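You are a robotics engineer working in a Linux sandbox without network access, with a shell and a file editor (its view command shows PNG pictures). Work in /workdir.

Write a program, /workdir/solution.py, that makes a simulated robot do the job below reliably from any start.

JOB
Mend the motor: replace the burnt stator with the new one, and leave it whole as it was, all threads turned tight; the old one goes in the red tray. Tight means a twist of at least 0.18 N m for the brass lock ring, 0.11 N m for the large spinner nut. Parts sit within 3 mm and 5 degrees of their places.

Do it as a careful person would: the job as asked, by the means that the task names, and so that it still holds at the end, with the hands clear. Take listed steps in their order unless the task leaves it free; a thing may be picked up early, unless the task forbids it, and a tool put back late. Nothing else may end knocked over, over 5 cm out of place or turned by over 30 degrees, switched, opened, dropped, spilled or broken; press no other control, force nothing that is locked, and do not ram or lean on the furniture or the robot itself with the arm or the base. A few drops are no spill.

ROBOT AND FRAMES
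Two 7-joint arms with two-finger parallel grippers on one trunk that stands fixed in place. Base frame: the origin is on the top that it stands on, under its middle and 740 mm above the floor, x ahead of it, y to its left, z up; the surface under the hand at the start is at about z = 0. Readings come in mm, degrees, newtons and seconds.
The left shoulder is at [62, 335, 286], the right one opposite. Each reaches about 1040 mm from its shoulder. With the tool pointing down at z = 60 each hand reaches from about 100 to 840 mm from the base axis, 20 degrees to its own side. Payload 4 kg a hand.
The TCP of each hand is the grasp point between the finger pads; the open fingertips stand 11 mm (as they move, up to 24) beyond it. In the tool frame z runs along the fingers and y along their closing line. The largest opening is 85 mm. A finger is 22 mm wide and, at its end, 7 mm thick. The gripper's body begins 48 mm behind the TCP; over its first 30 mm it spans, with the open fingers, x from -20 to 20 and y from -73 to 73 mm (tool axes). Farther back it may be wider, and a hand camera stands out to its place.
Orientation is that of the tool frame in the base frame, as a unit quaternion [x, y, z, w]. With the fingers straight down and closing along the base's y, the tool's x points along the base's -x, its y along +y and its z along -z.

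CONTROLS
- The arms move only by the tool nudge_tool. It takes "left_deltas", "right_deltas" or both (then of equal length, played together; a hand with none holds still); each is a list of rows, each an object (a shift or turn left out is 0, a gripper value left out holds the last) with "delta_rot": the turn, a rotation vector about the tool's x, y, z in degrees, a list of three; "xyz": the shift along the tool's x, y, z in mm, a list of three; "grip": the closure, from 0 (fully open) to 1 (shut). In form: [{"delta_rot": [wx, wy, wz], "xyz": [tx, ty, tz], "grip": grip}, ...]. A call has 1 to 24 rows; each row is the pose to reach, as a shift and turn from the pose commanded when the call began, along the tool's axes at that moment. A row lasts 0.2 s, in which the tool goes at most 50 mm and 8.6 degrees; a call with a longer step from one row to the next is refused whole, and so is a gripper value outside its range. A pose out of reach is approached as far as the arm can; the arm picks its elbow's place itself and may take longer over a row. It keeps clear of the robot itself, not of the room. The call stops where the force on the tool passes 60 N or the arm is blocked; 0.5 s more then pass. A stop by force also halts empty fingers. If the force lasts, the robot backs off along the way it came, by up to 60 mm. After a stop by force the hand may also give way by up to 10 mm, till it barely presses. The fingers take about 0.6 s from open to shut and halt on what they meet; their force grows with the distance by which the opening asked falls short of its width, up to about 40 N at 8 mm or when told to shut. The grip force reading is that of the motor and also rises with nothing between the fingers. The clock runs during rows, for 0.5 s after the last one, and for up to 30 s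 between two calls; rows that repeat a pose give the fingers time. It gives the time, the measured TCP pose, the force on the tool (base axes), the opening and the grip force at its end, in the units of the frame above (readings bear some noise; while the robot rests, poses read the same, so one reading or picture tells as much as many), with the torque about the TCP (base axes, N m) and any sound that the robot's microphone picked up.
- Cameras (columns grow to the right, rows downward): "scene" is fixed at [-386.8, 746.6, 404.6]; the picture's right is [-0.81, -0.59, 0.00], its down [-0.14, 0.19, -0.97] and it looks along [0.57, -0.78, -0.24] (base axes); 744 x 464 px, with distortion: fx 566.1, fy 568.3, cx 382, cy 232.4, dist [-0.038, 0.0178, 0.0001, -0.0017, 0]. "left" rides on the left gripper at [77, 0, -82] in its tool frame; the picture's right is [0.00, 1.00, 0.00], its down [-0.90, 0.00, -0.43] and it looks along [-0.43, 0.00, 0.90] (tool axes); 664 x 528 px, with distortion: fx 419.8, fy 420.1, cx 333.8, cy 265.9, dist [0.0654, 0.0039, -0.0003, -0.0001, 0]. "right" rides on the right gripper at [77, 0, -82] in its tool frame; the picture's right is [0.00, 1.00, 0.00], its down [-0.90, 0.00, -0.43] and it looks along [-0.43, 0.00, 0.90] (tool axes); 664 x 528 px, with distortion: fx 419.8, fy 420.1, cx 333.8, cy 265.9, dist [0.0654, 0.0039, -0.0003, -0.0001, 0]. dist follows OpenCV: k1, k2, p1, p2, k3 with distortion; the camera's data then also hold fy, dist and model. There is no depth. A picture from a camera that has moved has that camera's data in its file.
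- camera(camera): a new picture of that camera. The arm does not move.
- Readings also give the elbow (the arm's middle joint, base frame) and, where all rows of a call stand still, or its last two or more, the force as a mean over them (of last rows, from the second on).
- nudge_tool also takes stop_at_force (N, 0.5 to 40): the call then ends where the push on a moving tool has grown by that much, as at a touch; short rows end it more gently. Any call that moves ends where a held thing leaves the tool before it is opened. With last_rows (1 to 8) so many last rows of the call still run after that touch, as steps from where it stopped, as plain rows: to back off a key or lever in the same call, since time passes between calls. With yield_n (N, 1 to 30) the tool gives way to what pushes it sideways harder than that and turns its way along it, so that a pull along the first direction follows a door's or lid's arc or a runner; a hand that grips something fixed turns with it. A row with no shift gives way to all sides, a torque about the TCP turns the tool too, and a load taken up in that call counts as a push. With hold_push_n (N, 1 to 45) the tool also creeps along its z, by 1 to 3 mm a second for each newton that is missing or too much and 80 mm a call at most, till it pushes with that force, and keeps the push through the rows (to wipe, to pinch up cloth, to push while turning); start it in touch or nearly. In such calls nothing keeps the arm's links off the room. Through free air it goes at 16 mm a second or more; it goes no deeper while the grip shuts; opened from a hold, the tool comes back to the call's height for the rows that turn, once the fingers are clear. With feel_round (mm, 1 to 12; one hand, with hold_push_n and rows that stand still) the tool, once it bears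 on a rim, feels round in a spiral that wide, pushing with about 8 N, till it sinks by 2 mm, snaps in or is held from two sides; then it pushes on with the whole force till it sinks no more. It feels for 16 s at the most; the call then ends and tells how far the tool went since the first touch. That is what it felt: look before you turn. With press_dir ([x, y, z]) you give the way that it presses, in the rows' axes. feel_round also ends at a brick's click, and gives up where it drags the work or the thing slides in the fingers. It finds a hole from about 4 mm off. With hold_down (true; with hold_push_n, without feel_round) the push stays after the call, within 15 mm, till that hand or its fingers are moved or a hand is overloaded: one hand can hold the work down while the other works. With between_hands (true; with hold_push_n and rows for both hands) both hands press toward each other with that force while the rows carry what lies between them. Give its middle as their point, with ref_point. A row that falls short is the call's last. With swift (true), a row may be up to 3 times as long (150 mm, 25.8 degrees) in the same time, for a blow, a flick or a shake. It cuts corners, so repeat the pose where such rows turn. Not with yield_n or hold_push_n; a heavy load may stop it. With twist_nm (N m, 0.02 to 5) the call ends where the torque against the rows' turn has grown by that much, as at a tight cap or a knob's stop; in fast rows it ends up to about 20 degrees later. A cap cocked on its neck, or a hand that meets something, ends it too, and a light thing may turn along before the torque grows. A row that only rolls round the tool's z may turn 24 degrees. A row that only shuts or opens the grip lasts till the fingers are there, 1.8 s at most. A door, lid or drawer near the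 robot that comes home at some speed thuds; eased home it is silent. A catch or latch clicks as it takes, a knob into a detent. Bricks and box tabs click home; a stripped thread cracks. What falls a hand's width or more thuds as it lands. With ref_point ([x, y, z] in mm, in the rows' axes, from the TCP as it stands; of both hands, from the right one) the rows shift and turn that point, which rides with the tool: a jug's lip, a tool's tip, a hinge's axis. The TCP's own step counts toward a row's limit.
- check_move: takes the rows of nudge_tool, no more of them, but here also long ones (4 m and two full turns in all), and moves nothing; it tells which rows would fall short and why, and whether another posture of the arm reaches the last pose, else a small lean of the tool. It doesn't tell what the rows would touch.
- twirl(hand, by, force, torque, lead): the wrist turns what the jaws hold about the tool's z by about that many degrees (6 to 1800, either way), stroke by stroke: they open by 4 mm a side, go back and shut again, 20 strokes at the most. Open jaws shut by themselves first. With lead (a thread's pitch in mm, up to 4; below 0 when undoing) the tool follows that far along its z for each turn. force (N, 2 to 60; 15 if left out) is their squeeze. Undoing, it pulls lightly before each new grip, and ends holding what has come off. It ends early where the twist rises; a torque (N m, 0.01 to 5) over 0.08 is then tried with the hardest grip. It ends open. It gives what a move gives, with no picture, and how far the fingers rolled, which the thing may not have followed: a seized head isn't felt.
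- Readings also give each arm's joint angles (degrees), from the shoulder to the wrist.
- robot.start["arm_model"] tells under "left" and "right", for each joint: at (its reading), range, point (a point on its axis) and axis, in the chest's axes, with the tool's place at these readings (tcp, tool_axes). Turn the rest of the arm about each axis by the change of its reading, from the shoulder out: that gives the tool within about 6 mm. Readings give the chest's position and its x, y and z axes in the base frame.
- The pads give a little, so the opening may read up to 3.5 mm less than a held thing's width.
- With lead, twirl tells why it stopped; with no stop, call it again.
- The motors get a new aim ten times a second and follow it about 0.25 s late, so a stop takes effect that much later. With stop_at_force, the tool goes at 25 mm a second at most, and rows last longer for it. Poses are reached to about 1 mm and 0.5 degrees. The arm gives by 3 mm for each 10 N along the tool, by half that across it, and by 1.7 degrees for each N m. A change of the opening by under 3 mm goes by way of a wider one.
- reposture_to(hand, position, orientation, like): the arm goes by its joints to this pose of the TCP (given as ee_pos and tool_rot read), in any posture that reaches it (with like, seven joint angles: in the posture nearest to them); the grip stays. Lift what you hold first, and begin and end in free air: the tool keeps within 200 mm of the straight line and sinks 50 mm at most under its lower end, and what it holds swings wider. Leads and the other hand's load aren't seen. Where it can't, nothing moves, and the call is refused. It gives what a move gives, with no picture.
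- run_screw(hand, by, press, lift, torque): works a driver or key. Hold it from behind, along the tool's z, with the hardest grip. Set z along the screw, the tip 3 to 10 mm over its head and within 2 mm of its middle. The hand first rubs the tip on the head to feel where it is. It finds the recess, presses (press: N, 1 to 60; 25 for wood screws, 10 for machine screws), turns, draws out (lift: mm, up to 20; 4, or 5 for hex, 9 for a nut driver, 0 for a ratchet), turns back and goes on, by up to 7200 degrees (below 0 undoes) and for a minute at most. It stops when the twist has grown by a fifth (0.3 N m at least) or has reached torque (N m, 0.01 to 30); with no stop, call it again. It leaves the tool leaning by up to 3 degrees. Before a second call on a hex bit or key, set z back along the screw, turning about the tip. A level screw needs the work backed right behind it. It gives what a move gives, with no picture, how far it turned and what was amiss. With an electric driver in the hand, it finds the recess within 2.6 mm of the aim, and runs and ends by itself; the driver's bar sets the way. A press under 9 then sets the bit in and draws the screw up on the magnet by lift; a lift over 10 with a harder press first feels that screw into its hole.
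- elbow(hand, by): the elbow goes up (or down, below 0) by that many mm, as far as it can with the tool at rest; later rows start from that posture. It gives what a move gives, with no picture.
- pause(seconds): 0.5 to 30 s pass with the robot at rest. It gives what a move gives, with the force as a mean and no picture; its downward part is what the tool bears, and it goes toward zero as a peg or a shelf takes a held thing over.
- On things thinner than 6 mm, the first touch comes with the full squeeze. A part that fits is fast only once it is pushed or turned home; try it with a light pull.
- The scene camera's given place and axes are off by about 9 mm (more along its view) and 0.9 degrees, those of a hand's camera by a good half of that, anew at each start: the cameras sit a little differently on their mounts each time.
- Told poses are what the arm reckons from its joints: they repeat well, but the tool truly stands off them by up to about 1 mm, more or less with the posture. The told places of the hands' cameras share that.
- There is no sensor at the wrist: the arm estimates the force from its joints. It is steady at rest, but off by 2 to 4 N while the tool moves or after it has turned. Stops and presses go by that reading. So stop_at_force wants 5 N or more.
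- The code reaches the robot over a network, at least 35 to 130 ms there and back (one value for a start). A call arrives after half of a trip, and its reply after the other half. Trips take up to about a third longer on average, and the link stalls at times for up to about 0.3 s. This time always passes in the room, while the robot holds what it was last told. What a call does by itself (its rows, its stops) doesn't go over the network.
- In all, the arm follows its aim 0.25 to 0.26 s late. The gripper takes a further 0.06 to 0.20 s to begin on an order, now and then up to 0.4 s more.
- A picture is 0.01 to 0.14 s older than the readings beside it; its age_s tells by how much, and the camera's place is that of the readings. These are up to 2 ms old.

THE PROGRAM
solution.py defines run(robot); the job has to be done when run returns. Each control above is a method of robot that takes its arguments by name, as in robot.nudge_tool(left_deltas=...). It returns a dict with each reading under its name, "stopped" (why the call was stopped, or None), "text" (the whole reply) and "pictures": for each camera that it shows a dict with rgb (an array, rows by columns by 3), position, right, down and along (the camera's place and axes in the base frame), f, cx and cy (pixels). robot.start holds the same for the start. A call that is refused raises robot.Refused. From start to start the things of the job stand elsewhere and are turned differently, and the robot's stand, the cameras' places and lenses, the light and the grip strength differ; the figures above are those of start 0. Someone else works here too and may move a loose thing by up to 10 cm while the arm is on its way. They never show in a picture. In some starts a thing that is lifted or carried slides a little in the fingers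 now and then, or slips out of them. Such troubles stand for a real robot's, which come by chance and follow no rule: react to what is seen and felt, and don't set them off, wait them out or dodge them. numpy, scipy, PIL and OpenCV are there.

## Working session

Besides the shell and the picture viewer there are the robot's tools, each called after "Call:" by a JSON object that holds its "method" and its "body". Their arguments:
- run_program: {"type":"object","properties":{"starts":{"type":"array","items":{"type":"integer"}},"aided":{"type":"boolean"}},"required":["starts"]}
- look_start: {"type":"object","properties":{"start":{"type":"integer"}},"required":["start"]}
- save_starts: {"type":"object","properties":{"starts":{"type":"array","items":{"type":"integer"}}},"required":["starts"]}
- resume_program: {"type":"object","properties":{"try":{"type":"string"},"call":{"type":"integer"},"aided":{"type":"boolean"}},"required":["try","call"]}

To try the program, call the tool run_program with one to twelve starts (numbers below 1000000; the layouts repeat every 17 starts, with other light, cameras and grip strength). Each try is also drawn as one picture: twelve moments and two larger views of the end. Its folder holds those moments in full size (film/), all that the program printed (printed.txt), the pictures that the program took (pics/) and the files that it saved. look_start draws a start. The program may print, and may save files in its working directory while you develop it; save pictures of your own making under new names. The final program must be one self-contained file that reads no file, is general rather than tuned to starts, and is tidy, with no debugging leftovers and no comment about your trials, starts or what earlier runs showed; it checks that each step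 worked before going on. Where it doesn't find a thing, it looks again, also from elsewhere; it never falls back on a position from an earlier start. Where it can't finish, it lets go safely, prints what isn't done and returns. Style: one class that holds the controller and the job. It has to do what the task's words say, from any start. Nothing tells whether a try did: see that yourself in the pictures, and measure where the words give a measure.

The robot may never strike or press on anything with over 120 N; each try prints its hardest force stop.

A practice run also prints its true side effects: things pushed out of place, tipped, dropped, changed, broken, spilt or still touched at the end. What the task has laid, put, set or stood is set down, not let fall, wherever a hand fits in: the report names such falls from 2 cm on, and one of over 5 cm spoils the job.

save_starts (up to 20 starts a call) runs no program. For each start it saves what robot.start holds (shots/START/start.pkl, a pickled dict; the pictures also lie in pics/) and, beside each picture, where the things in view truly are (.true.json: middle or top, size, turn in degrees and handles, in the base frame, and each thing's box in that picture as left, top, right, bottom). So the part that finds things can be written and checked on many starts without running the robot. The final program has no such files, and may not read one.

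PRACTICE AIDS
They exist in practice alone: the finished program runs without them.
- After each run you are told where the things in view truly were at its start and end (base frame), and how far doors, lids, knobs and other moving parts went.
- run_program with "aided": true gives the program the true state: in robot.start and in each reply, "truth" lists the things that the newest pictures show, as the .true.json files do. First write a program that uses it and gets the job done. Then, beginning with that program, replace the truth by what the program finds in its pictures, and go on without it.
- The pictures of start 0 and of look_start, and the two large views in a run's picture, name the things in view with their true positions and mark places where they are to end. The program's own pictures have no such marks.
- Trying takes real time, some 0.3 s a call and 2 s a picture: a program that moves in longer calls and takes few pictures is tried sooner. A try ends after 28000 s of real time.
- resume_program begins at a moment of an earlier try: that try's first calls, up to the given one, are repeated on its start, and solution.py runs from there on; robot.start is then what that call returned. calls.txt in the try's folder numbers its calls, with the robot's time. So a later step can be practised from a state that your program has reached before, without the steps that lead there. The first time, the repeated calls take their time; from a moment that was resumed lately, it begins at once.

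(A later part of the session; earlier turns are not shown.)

View /workdir/pics/sc0.png

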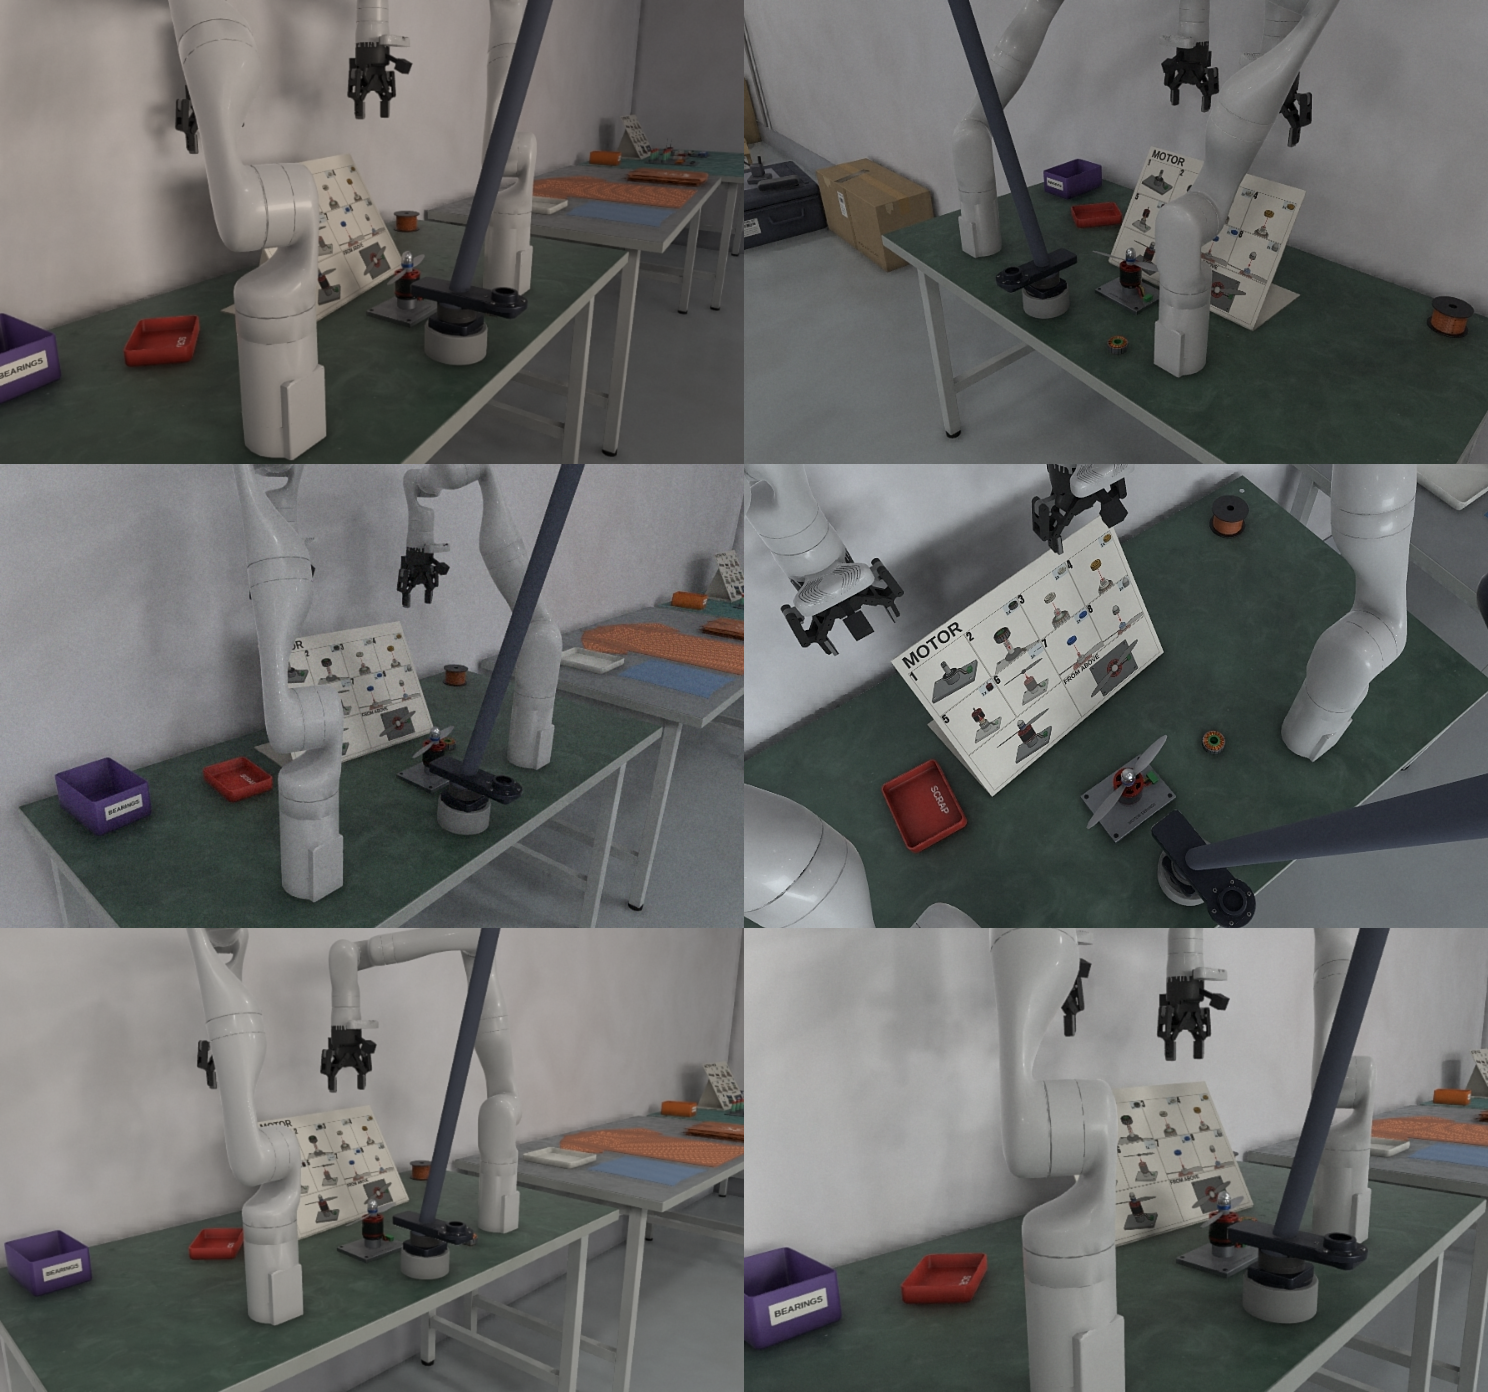

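View /workdir/pics/sc1.png

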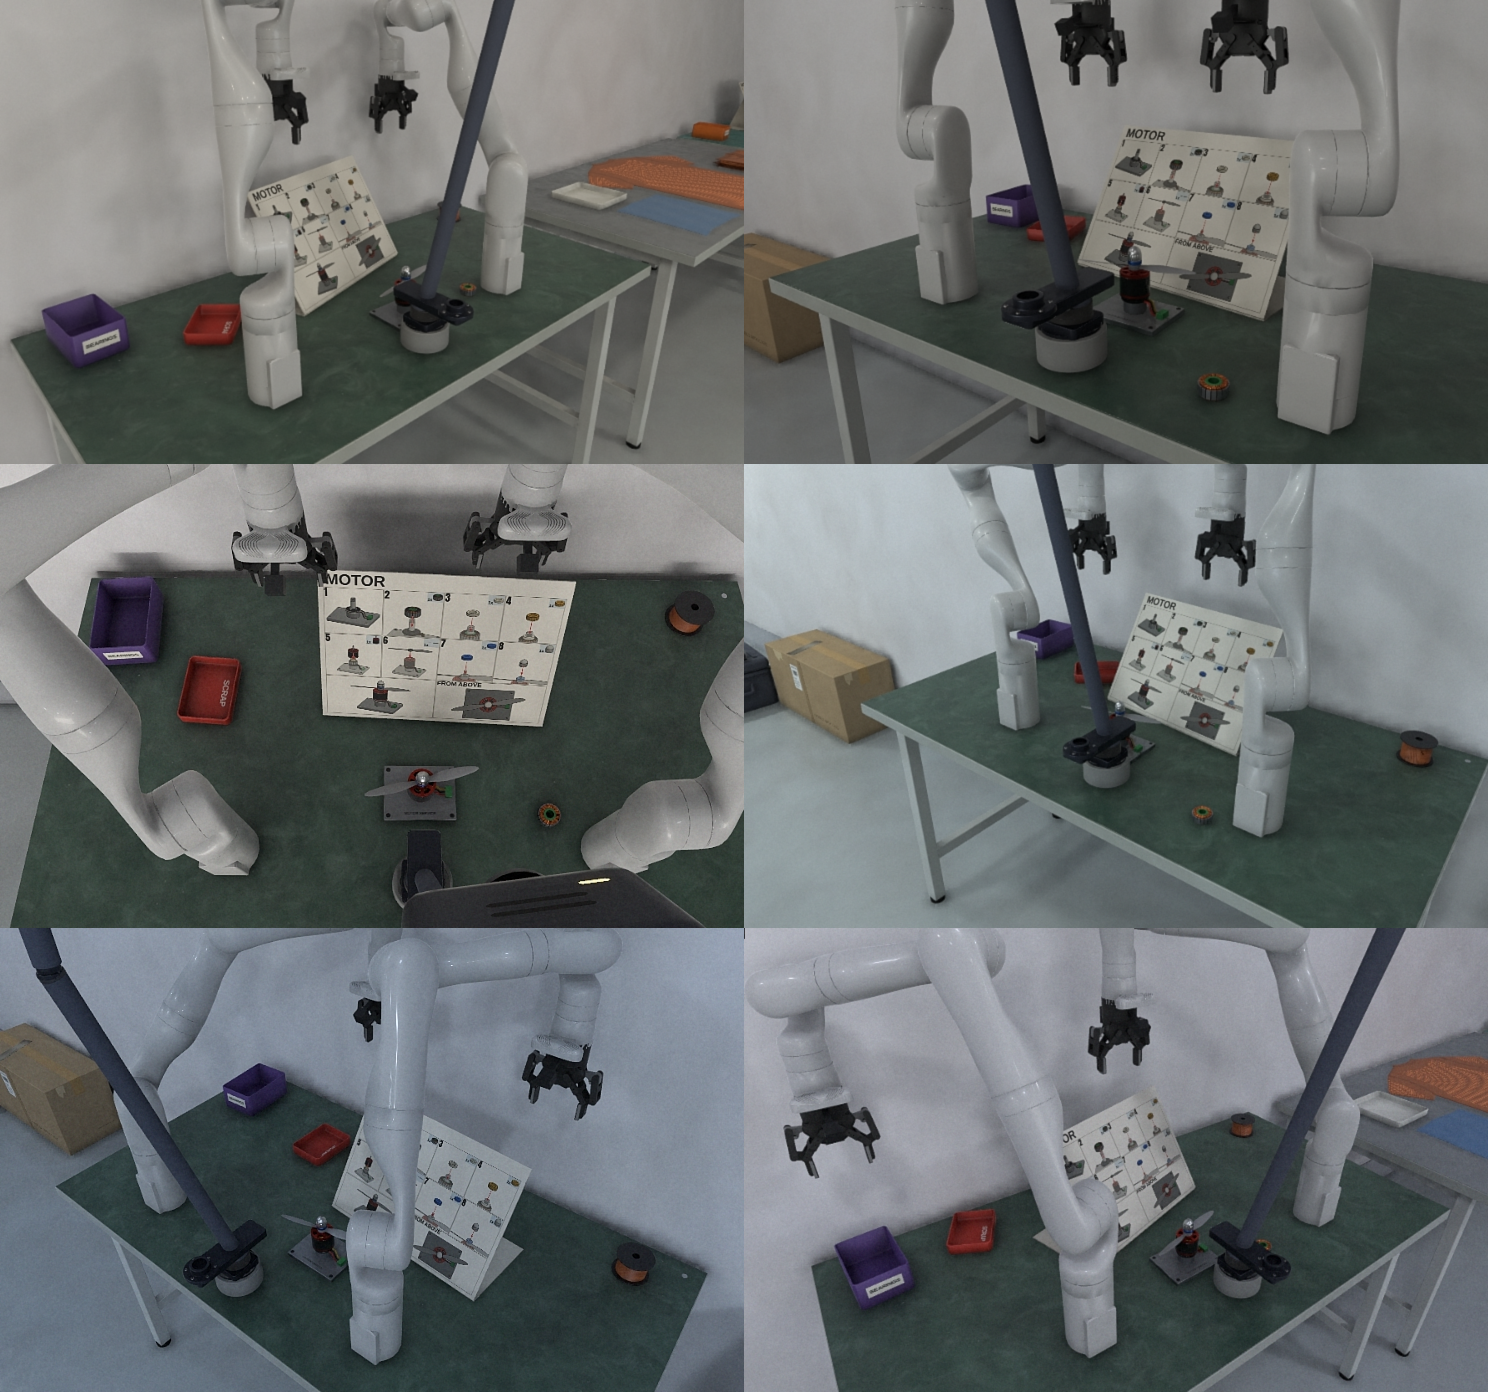

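View /workdir/pics/sc2.png

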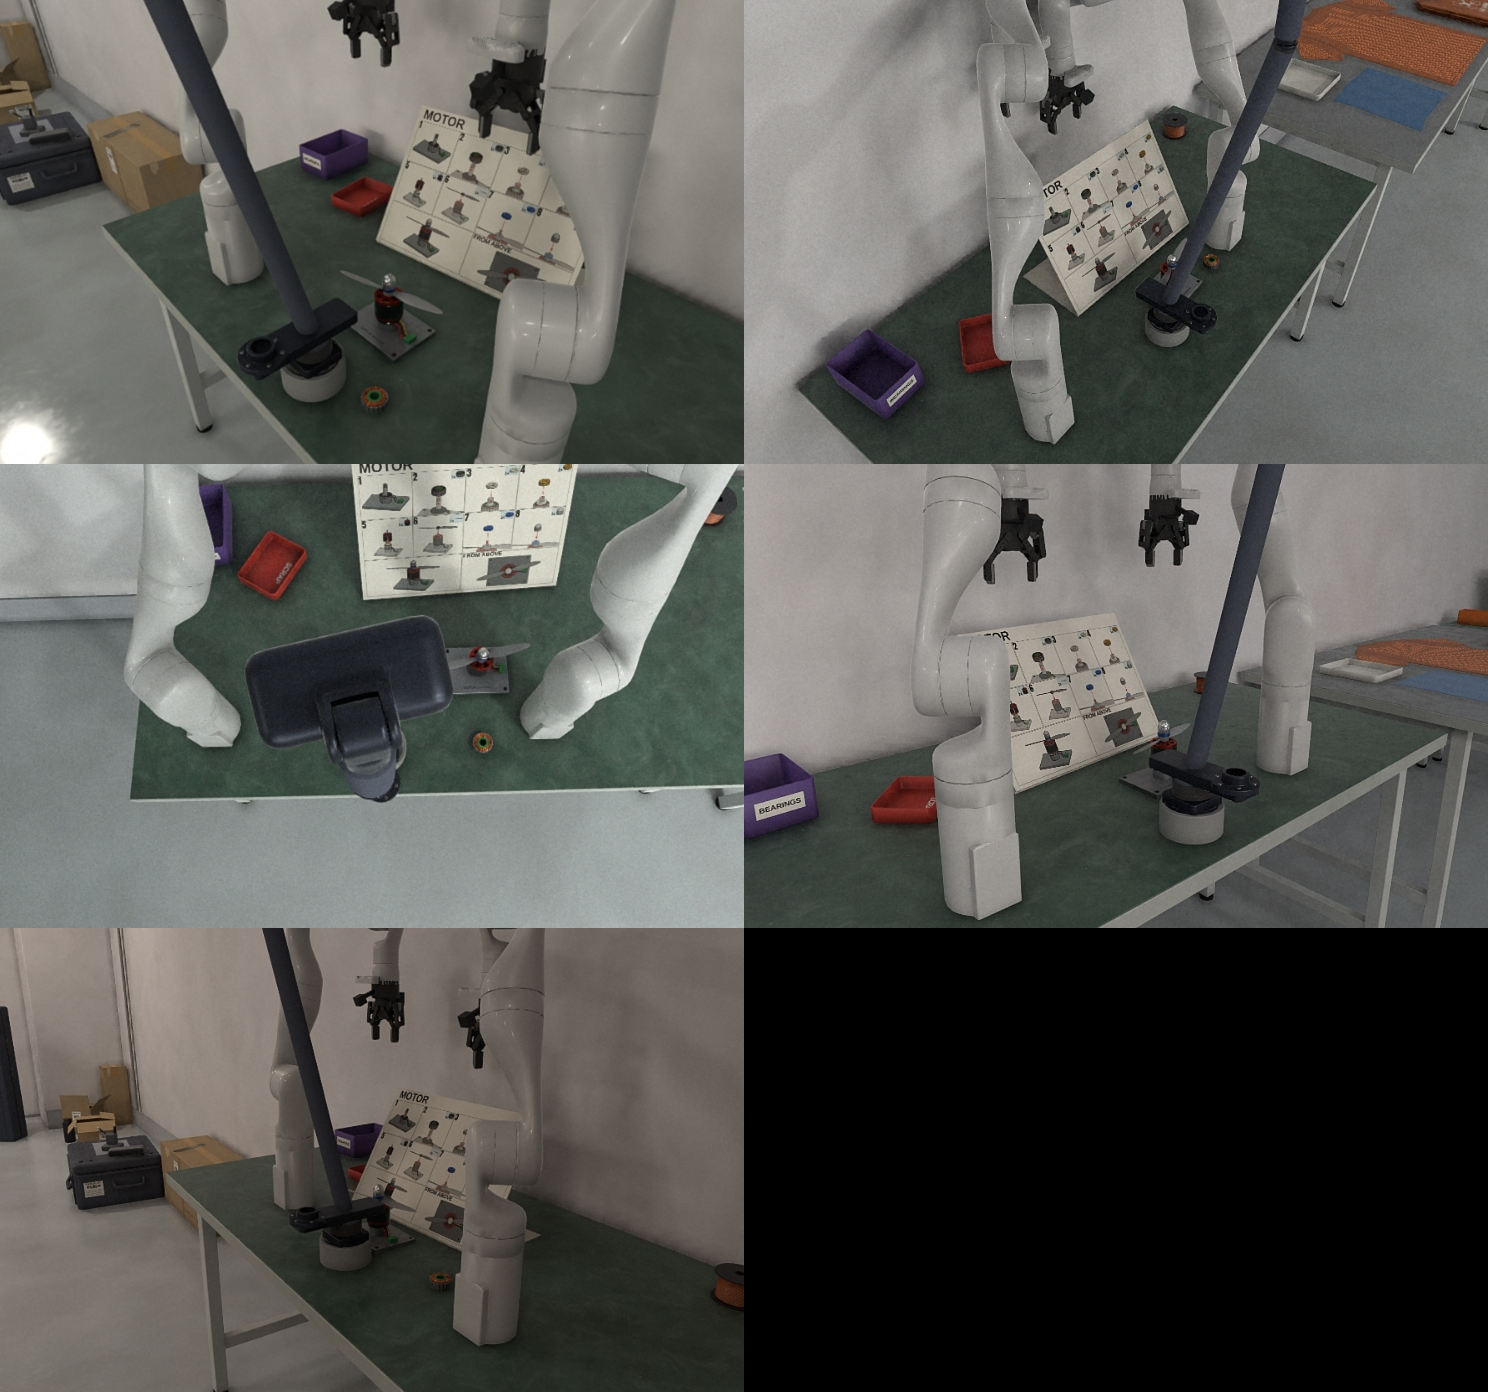

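```bash
cd /workdir; python3 -c "
from PIL import Image
a=Image.open('shots/3/pics/000_scene.png').crop((300,220,540,464)).resize((720,732),Image.LANCZOS)
b=Image.open('shots/12/pics/000_scene.png').crop((225,200,465,444)).resize((720,732),Image.LANCZOS)
W=Image.new('RGB',(1440,732));W.paste(a,(0,0));W.paste(b,(720,0));W.save('pics/z.png')
ims=[Image.open(f'/workdir/shots/{s}/pics/000_{c}.png').rotate(180) for s,c in [(4,'right'),(7,'right'),(12,'right'),(11,'right')]]
W=Image.new('RGB',(664*2,528*2))
for i,im in enumerate(ims): W.paste(im,((i%2)*664,(i//2)*528))
W.save('pics/z2.png')
"
```

```text
(no output)
```

View /workdir/pics/z.png

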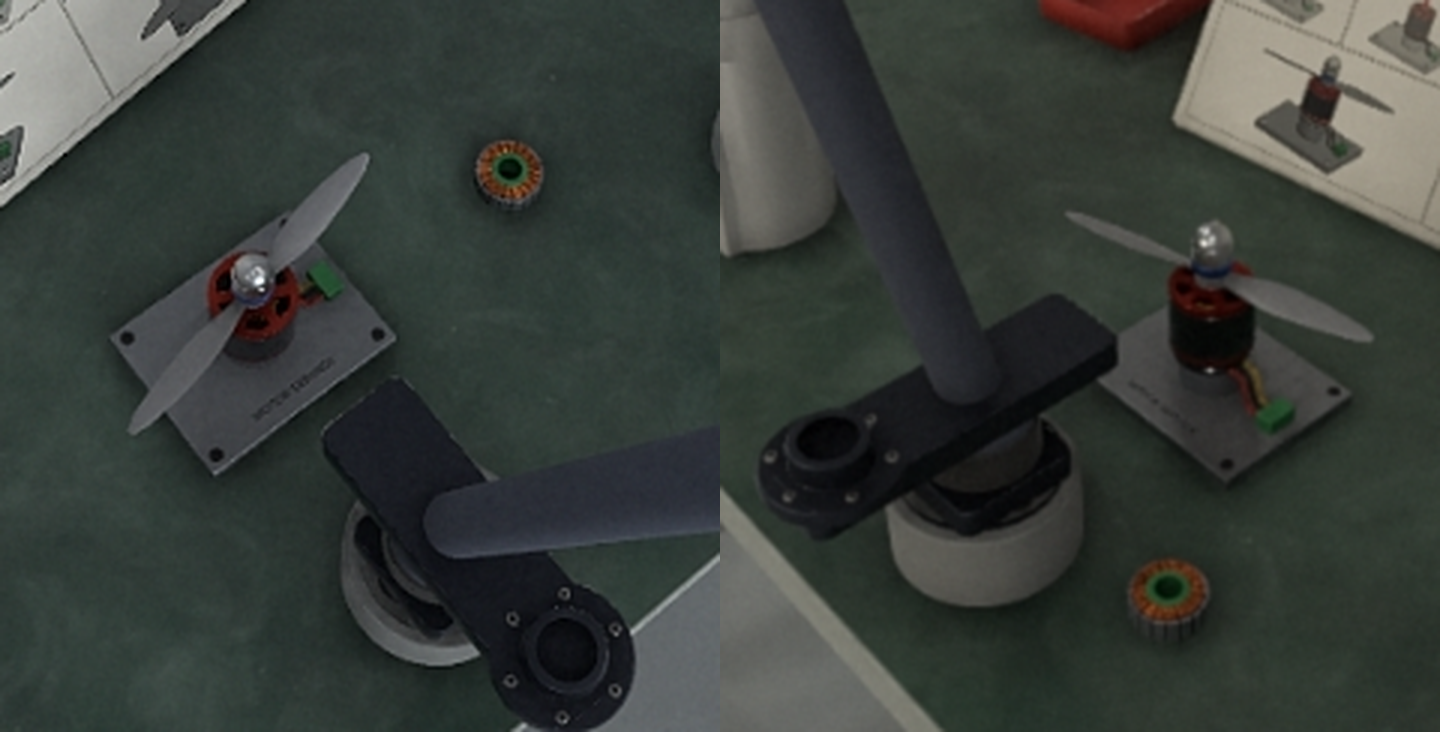

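View /workdir/pics/z2.png

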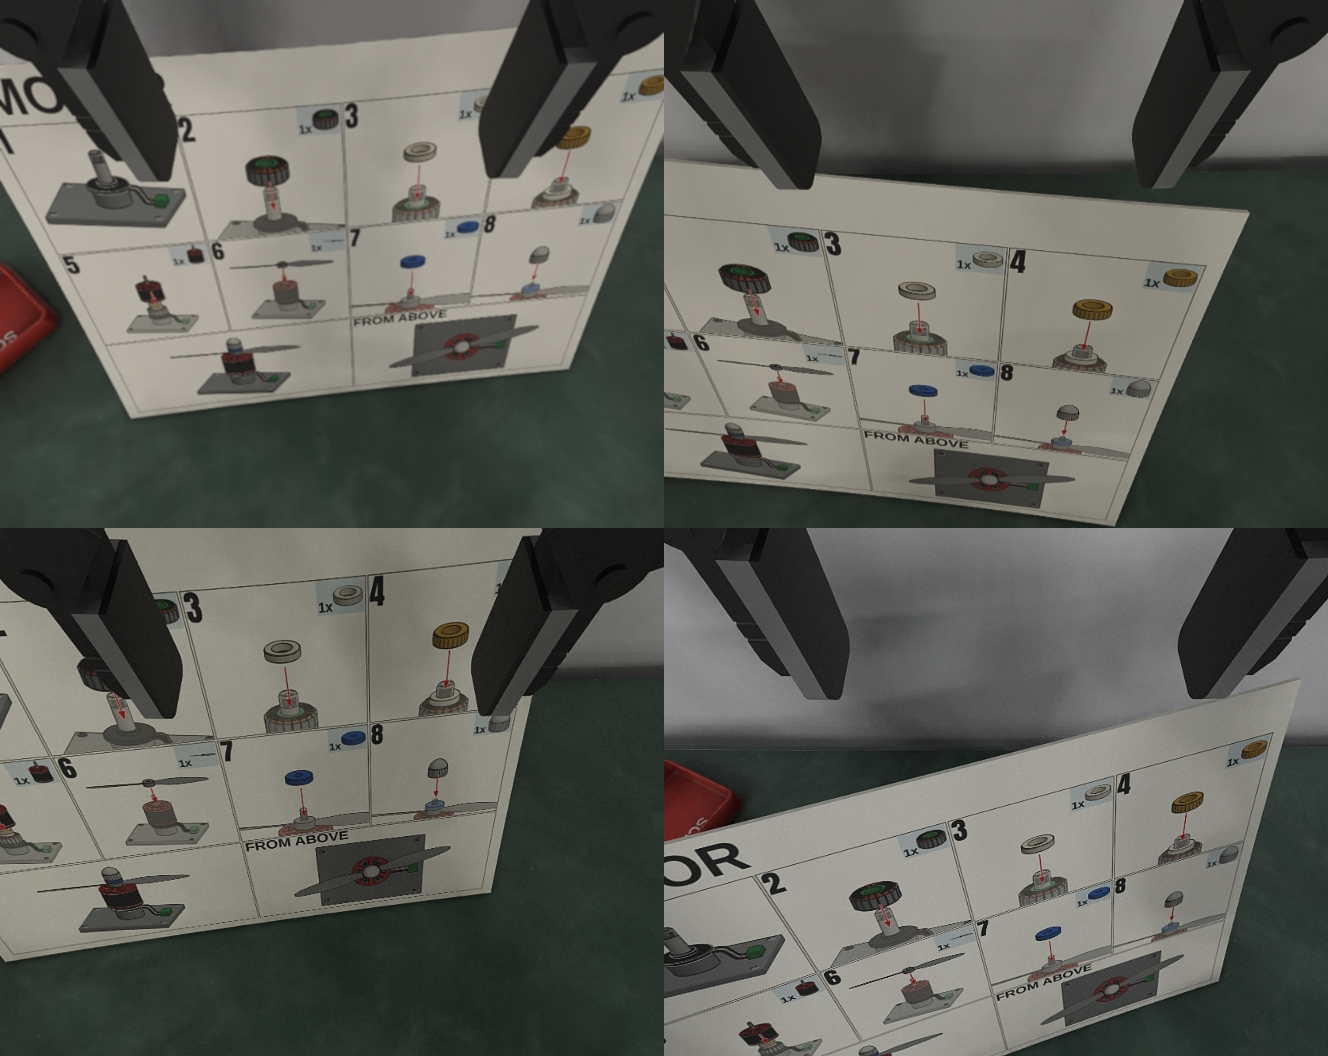

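```bash
mkdir -p /workdir/dev; cd /workdir; cat > dev/lib.py <<'EOF'
import numpy as np, cv2, json, pickle
from scipy.spatial.transform import Rotation as Rot

def down(az, tilt=0.0):
    """Tool pointing down, camera side toward azimuth az; tilt>0 swings the fingers toward the camera side."""
    R = Rot.from_euler('z', az - 180, degrees=True) * Rot.from_quat([0, 1, 0, 0])
    return R * Rot.from_euler('y', tilt, degrees=True)

class Dev:
    def __init__(s, robot):
        s.r = robot; s.last = robot.start; s.cmd = {}
        for h in ('left', 'right'): s.sync(h)
    def sync(s, h):
        s.cmd[h] = (s.pos(h), s.rot(h))
    def pos(s, h): return np.array(s.last[h + '_ee_pos'], float)
    def rot(s, h): return Rot.from_quat(s.last[h + '_tool_rot'])
    def az(s, h):
        x = s.rot(h).apply([1, 0, 0]); return np.degrees(np.arctan2(x[1], x[0]))
    def show(s, h, tag=''):
        l = s.last
        extra = [ln for ln in l['text'].split('\n') if not ln.startswith(('left_', 'right_', 'chest', 'clock', 'truth'))]
        print(tag, 't', l['clock'], 'p', l[h + '_ee_pos'], 'az %.1f' % s.az(h), 'F', l[h + '_contact_force'], 'T', l[h + '_torque'], 'gap', l[h + '_finger_gap'], 'gf', l[h + '_grip_force'], 'q', np.round(l[h + '_joint angles']).astype(int).tolist(), 'stop', l['stopped'], extra)
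    def rows(s, h, poses, grip=None):
        p0, R0 = s.cmd[h]; out = []
        for e in poses:
            p, R = e[:2]
            row = dict(xyz=R0.inv().apply(np.array(p) - p0).tolist(), delta_rot=(R0.inv() * R).as_rotvec(degrees=True).tolist())
            g = e[2] if len(e) > 2 else grip
            if g is not None: row['grip'] = float(g)
            out.append(row)
        return out
    def play(s, h, poses, grip=None, **kw):
        s.last = s.r.nudge_tool(**{h + '_deltas': s.rows(h, poses, grip)}, **kw)
        if s.last['stopped'] or 'hold_push_n' in kw or 'yield_n' in kw: s.sync(h)
        else: s.cmd[h] = (np.array(poses[-1][0], float), poses[-1][1])
        return s.last
    def move(s, h, p=None, R=None, grip=None, step=40, astep=8, hold=0, **kw):
        p0, R0 = s.cmd[h]
        p = p0 if p is None else np.array(p, float); R = R0 if R is None else R
        rv = (R0.inv() * R).as_rotvec(degrees=True)
        n = max(1, int(np.ceil(max(np.linalg.norm(p - p0) / step, np.linalg.norm(rv) / astep))))
        poses = [(p0 + (p - p0) * i / n, R0 * Rot.from_rotvec(rv * i / n, degrees=True)) for i in range(1, n + 1)] + [(p, R)] * hold
        for i in range(0, len(poses), 20):
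            s.play(h, poses[i:i + 20], grip, **kw)
            if s.last['stopped']: break
        return s.last
    def rel(s, h, d, **kw): return s.move(h, s.cmd[h][0] + d, **kw)
    def gap(s, h, mm): return s.move(h, grip=float(np.clip(1 - mm / 85, 0, 1)))
    def cam(s, c):
        o = s.r.camera(camera=c); s.shot = o
        return o['pictures'][c]
    def truth(s, names=None):
        t = s.shot.get('truth')
        t = t['things'] if isinstance(t, dict) else t
        d = {o['name']: o for o in t}
        for k, o in d.items():
            if 'centre' in o and (names is None or any(n in k for n in names)): print('   T', k, o['centre'], o['size'], 'yaw', o['yaw'], 'tilt', o['tilt'], o['foot_top_z'])
        return d
    def view(s, h, target, az, tilt, dist, **kw):
        """Put target on the camera's axis-ish at dist."""
        R = down(az, tilt)
        pt = np.array([77, 0, -82.]) + dist * np.array([-0.43 + 0.12, 0, 0.90 + 0.05])
        s.move(h, np.array(target) - R.apply(pt), R, **kw); s.show(h, 'view')
        return s.cam(h)
EOF
cat > dev/e1.py <<'EOF'
def run(robot):
    d = Dev(robot); h = 'right'
    print(robot.start.get('truth'))
    M = np.array([160, -100, 0.])
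    d.move(h, [230, -230, 380], down(180)); d.show(h)
    print(robot.check_move(right_deltas=d.rows(h, [([160,-100,300], down(180)), ([160,-100,50], down(180))])))
    print(robot.check_move(right_deltas=d.rows(h, [([110,50,300], down(180)), ([110,50,50], down(180))]))['text'])
    d.move(h, [200, -150, 350], down(-90,25)); d.show(h); d.cam(h); d.truth()
    print(d.shot['text']); print(d.shot.keys())
    d.view(h, M + [0, 0, 90], -90, 20, 170); d.truth()
    d.view(h, M + [0, 0, 90], -90, 0, 170); d.truth()
    d.view(h, M + [0, 0, 80], -140, -30, 170); d.truth()
    d.view(h, M + [0, 0, 70], -140, -45, 170); d.truth()
    d.move(h, [160, -150, 300], down(-140)); d.show(h)
    d.move(h, [120, -150, 300], down(-90, 25)); d.show(h); d.cam(h); T = d.truth()
    if 'new stator' in T:
        c = np.array(T['new stator']['centre'])
        d.move(h, c + [0, 0, 250], down(0, 0)); d.show(h)
        d.view(h, c, 0, 0, 150); d.truth()
        d.view(h, c, 0, 20, 150); d.truth()
        d.rel(h, [0, 0, 200])
EOF
cat dev/lib.py dev/e1.py > solution.py
```

```text
(no output)
```

Call:
{"method": "run_program", "body": {"starts": [0], "aided": true}}

```text
start 0: the program ran to its end; ended at 22 s after 22 calls; force stops 0; side effects: none; picture: runs/002_start0/film.png
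truly, at the start (base frame, mm): long propeller middle [160.0, -100.0, 86.0], turned -75.0 degrees; blue washer middle [160.0, -100.0, 93.0], turned -90.0 degrees; rotor bell middle [160.0, -100.0, 71.0], turned -90.0 degrees; large spinner nut middle [160.0, -100.0, 108.0], turned -90.0 degrees; scrap top [395.0, 269.0, 4.0], turned 138.0 degrees; leaflet middle [382.0, -109.0, 133.0], turned -82.0 degrees; red tray middle [395.0, 269.0, 14.0], turned 138.0 degrees
truly, at the end (base frame, mm): new stator middle [19.0, -188.0, 9.0], turned 93.0 degrees; long propeller middle [160.0, -100.0, 86.0], turned -75.0 degrees; blue washer middle [160.0, -100.0, 93.0], turned -90.0 degrees; brass lock ring middle [160.0, -100.0, 67.0], turned -90.0 degrees; rotor bell middle [160.0, -100.0, 71.0], turned -90.0 degrees; large spinner nut middle [160.0, -100.0, 108.0], turned -90.0 degrees; burnt stator middle [160.0, -100.0, 48.0], turned -90.0 degrees; scrap top [395.0, 269.0, 4.0], turned 138.0 degrees; leaflet middle [382.0, -109.0, 133.0], turned -82.0 degrees; red tray middle [395.0, 269.0, 14.0], turned 138.0 degrees
t 0 [0.0, 265.0]
   T red tray [395.0, 269.0, 14.0] [130.0, 100.0, 28.0] yaw 138.0 tilt 0 [0.0, 28.0]
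 t 17.0 p [109.2, -188.2, 439.4] az -43.3 F [-2.5, -1.6, -1.6] T [0.16, -0.49, 0.32] gap 85.1 gf 0.1 q [163, -34, 14, 105, 27, 115, 176] stop None ["right joints allow a turn about the tool's z of: [360.0, 0.0]"]
view t 18.5 p [139.8, -132.8, 258.3] az -43.5 F [-1.8, -0.5, -1.0] T [0.07, -0.54, 0.28] gap 85.1 gf 0.0 q [168, -35, 38, 136, 40, 81, 172] stop None ["right joints allow a turn about the tool's z of: [360.0, -10.0]"]
   T new stator [19.0, -188.0, 9.0] [40.0, 40.0, 18.0] yaw 93.0 tilt 0 [0.0, 18.0]
   T long propeller [160.0, -100.0, 86.0] [200.0, 19.0, 9.0] yaw -75.0 tilt 0 [81.0, 90.0]
   T blue washer [160.0, -100.0, 93.0] [23.0, 23.0, 6.0] yaw -90.0 tilt 0 [90.0, 96.0]
   T brass lock ring [160.0, -100.0, 67.0] [26.0, 26.0, 9.0] yaw -90.0 tilt 0 [63.0, 72.0]
   T rotor bell [160.0, -100.0, 71.0] [49.0, 49.0, 67.0] yaw -90.0 tilt 0 [37.0, 104.0]
   T large spinner nut [160.0, -100.0, 108.0] [22.0, 22.0, 23.0] yaw -90.0 tilt 0 [96.0, 119.0]
   T burnt stator [160.0, -100.0, 48.0] [40.0, 40.0, 18.0] yaw -90.0 tilt 0 [39.0, 57.0]
   T leaflet [382.0, -109.0, 133.0] [420.0, 193.0, 265.0] yaw -82.0 tilt 0 [0.0, 265.0]
   T red tray [395.0, 269.0, 14.0] [130.0, 100.0, 28.0] yaw 138.0 tilt 0 [0.0, 28.0]
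view t 19.8 p [133.1, -124.2, 248.3] az -47.9 F [-2.3, 0.0, -0.7] T [-0.16, -0.65, 0.24] gap 85.1 gf 0.0 q [176, -17, 54, 133, 38, 76, 175] stop None ['right hand out of reach, approached as far as the arm can: row 3 (row 3: joint 1, 7 at its end (1 is at the shoulder); short by 9.0 mm and 7.0 degrees)', "right joints allow a turn about the tool's z of: [360.0, 0.0]"]
   T new stator [19.0, -188.0, 9.0] [40.0, 40.0, 18.0] yaw 93.0 tilt 0 [0.0, 18.0]
   T long propeller [160.0, -100.0, 86.0] [200.0, 19.0, 9.0] yaw -75.0 tilt 0 [81.0, 90.0]
   T blue washer [160.0, -100.0, 93.0] [23.0, 23.0, 6.0] yaw -90.0 tilt 0 [90.0, 96.0]
   T brass lock ring [160.0, -100.0, 67.0] [26.0, 26.0, 9.0] yaw -90.0 tilt 0 [63.0, 72.0]
   T rotor bell [160.0, -100.0, 71.0] [49.0, 49.0, 67.0] yaw -90.0 tilt 0 [37.0, 104.0]
   T large spinner nut [160.0, -100.0, 108.0] [22.0, 22.0, 23.0] yaw -90.0 tilt 0 [96.0, 119.0]
   T burnt stator [160.0, -100.0, 48.0] [40.0, 40.0, 18.0] yaw -90.0 tilt 0 [39.0, 57.0]
   T leaflet [382.0, -109.0, 133.0] [420.0, 193.0, 265.0] yaw -82.0 tilt 0 [0.0, 265.0]
   T red tray [395.0, 269.0, 14.0] [130.0, 100.0, 28.0] yaw 138.0 tilt 0 [0.0, 28.0]
```

```bash
cd /workdir; ls runs runs/002_start0 runs/002_start0/pics; grep -v '   T ' runs/002_start0/printed.txt | cut -c1-900; cat runs/002_start0/calls.txt | cut -c1-200
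```

```text
runs:
002_start0

runs/002_start0:
calls.txt
film
film.png
pics
printed.txt
solution.py

runs/002_start0/pics:
000_left.json
000_left.png
000_right.json
000_right.png
000_scene.json
000_scene.png
005_right.json
005_right.png
008_right.json
008_right.png
010_right.json
010_right.png
012_right.json
012_right.png
014_right.json
014_right.png
018_right.json
018_right.png
022_right.json
022_right.png
024_right.json
024_right.png
[{'name': 'long propeller', 'centre': [160.0, -100.0, 86.0], 'size': [200.0, 19.0, 9.0], 'yaw': -75.0, 'tilt': 0, 'foot_top_z': [81.0, 90.0]}, {'name': 'blue washer', 'centre': [160.0, -100.0, 93.0], 'size': [23.0, 23.0, 6.0], 'yaw': -90.0, 'tilt': 0, 'foot_top_z': [90.0, 96.0]}, {'name': 'rotor bell', 'centre': [160.0, -100.0, 71.0], 'size': [49.0, 49.0, 67.0], 'yaw': -90.0, 'tilt': 0, 'foot_top_z': [37.0, 104.0]}, {'name': 'large spinner nut', 'centre': [160.0, -100.0, 108.0], 'size': [22.0, 22.0, 23.0], 'yaw': -90.0, 'tilt': 0, 'foot_top_z': [96.0, 119.0]}, {'name': 'scrap', 'top': [395.0, 269.0, 4.0], 'size': [124.0, 94.0], 'yaw': 138.0}, {'name': 'leaflet', 'centre': [382.0, -109.0, 133.0], 'size': [420.0, 193.0, 265.0], 'yaw': -82.0, 'tilt': 0, 'foot_top_z': [0.0, 265.0]}, {'name': 'red tray', 'centre': [395.0, 269.0, 14.0], 'size': [130.0, 100.0, 28.0], 'yaw': 138.0, 'tilt': 0, 'f
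 t 1.4 p [229.0, -230.5, 379.9] az 179.9 F [2.1, -1.2, -0.2] T [0.09, 0.35, -0.04] gap 85.1 gf 0.2 q [99, -27, 37, 107, 16, 94, 116] stop None ["right joints allow a turn about the tool's z of: [360.0, -110.0]"]
{'stopped': None, 'text': 'every row is in reach', 'every row is in reach': '', 'truth': [{'name': 'long propeller', 'centre': [160.0, -100.0, 86.0], 'size': [200.0, 19.0, 9.0], 'yaw': -75.0, 'tilt': 0, 'foot_top_z': [81.0, 90.0]}, {'name': 'blue washer', 'centre': [160.0, -100.0, 93.0], 'size': [23.0, 23.0, 6.0], 'yaw': -90.0, 'tilt': 0, 'foot_top_z': [90.0, 96.0]}, {'name': 'rotor bell', 'centre': [160.0, -100.0, 71.0], 'size': [49.0, 49.0, 67.0], 'yaw': -90.0, 'tilt': 0, 'foot_top_z': [37.0, 104.0]}, {'name': 'large spinner nut', 'centre': [160.0, -100.0, 108.0], 'size': [22.0, 22.0, 23.0], 'yaw': -90.0, 'tilt': 0, 'foot_top_z': [96.0, 119.0]}, {'name': 'scrap', 'top': [395.0, 269.0, 4.0], 'size': [124.0, 94.0], 'yaw': 138.0}, {'name': 'leaflet', 'centre': [382.0, -109.0, 133.0], 'size': [420.0, 193.0, 265.0], 'yaw': -82.0, 'tilt': 0, 'foot_top_z': [0.0, 265.0]}, {'name': 'red tray', 
every row is in reach
 t 4.7 p [200.4, -151.2, 350.5] az -89.8 F [-1.3, -2.3, -2.3] T [-0.08, -0.44, 0.11] gap 85.1 gf 0.0 q [176, -25, 85, 101, 23, 107, 175] stop None ["right joints allow a turn about the tool's z of: [360.0, 0.0]"]
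taken
dict_keys(['stopped', 'text', 'taken', 'truth', 'pictures'])
view t 5.5 p [200.1, -150.6, 349.1] az -89.9 F [0.5, -1.2, -0.4] T [-0.07, -0.25, -0.02] gap 85.1 gf 0.0 q [176, -25, 85, 101, 23, 107, 175] stop None ['right hand out of reach, approached as far as the arm can: row 1 (row 1: joint 1, 7 at its end (1 is at the shoulder); short by 36.0 mm and 0.0 degrees)', "right joints allow a turn about the tool's z of: [360.0, 0.0]"]
view t 6.8 p [200.2, -175.4, 364.1] az -89.8 F [-1.6, -0.7, -1.9] T [-0.03, -0.32, 0.15] gap 85.1 gf 0.1 q [145, -34, 48, 108, 24, 101, 171] stop None ["right joints allow a turn about the tool's z of: [360.0, -30.0]"]
view t 9.1 p [185.8, -212.7, 358.6] az -138.2 F [0.7, 0.2, -0.7] T [0.02, 0.0, 0.25] gap 85.1 gf 0.0 q [106, -41, 4, 126, 28, 86, 118] stop None ["right joints allow a turn about the tool's z of: [360.0, -90.0]"]
view t 10.1 p [170.6, -227.4, 342.3] az -136.7 F [0.0, 1.6, 0.8] T [-0.04, 0.28, 0.17] gap 85.1 gf 0.0 q [101, -49, -16, 136, 30, 82, 107] stop None ["right joints allow a turn about the tool's z of: [340.0, 0.0]"]
 t 12.7 p [200.0, -239.4, 499.8] az -140.2 F [-1.3, -0.5, -1.2] T [-0.03, -0.25, 0.21] gap 85.1 gf 0.1 q [91, -20, 27, 84, 12, 118, 160] stop None ["right joints allow a turn about the tool's z of: [360.0, -10.0]"]
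 t 13.9 p [195.1, -238.4, 498.1] az -134.2 F [0.3, -0.1, -1.3] T [-0.12, -0.1, 0.1] gap 85.1 gf 0.2 q [70, -16, 16, 84, 9, 117, 175] stop None ['right hand out of reach, approached as far as the arm can: row 2 (row 2: joint 6, 7 at its end (1 is at the shoulder); short by 7.0 mm and 9.0 degrees)', "right joints allow a turn about the tool's z of: [360.0, 0.0]"]
 t 17.0 p [109.2, -188.2, 439.4] az -43.3 F [-2.5, -1.6, -1.6] T [0.16, -0.49, 0.32] gap 85.1 gf 0.1 q [163, -34, 14, 105, 27, 115, 176] stop None ["right joints allow a turn about the tool's z of: [360.0, 0.0]"]
view t 18.5 p [139.8, -132.8, 258.3] az -43.5 F [-1.8, -0.5, -1.0] T [0.07, -0.54, 0.28] gap 85.1 gf 0.0 q [168, -35, 38, 136, 40, 81, 172] stop None ["right joints allow a turn about the tool's z of: [360.0, -10.0]"]
view t 19.8 p [133.1, -124.2, 248.3] az -47.9 F [-2.3, 0.0, -0.7] T [-0.16, -0.65, 0.24] gap 85.1 gf 0.0 q [176, -17, 54, 133, 38, 76, 175] stop None ['right hand out of reach, approached as far as the arm can: row 3 (row 3: joint 1, 7 at its end (1 is at the shoulder); short by 9.0 mm and 7.0 degrees)', "right joints allow a turn about the tool's z of: [360.0, 0.0]"]
1 1.4 s nudge_tool
2 1.5 s check_move
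3 1.5 s check_move
4 4.7 s nudge_tool
5 4.7 s camera
6 5.5 s nudge_tool
7 5.6 s camera
8 6.8 s nudge_tool
9 6.9 s camera
10 9.1 s nudge_tool
11 9.2 s camera
12 10.1 s nudge_tool
13 10.2 s camera
14 12.7 s nudge_tool
15 13.9 s nudge_tool
16 14.0 s camera
17 17.0 s nudge_tool
18 18.5 s nudge_tool
19 18.6 s camera
20 19.8 s nudge_tool
21 19.9 s camera
22 21.5 s nudge_tool
```

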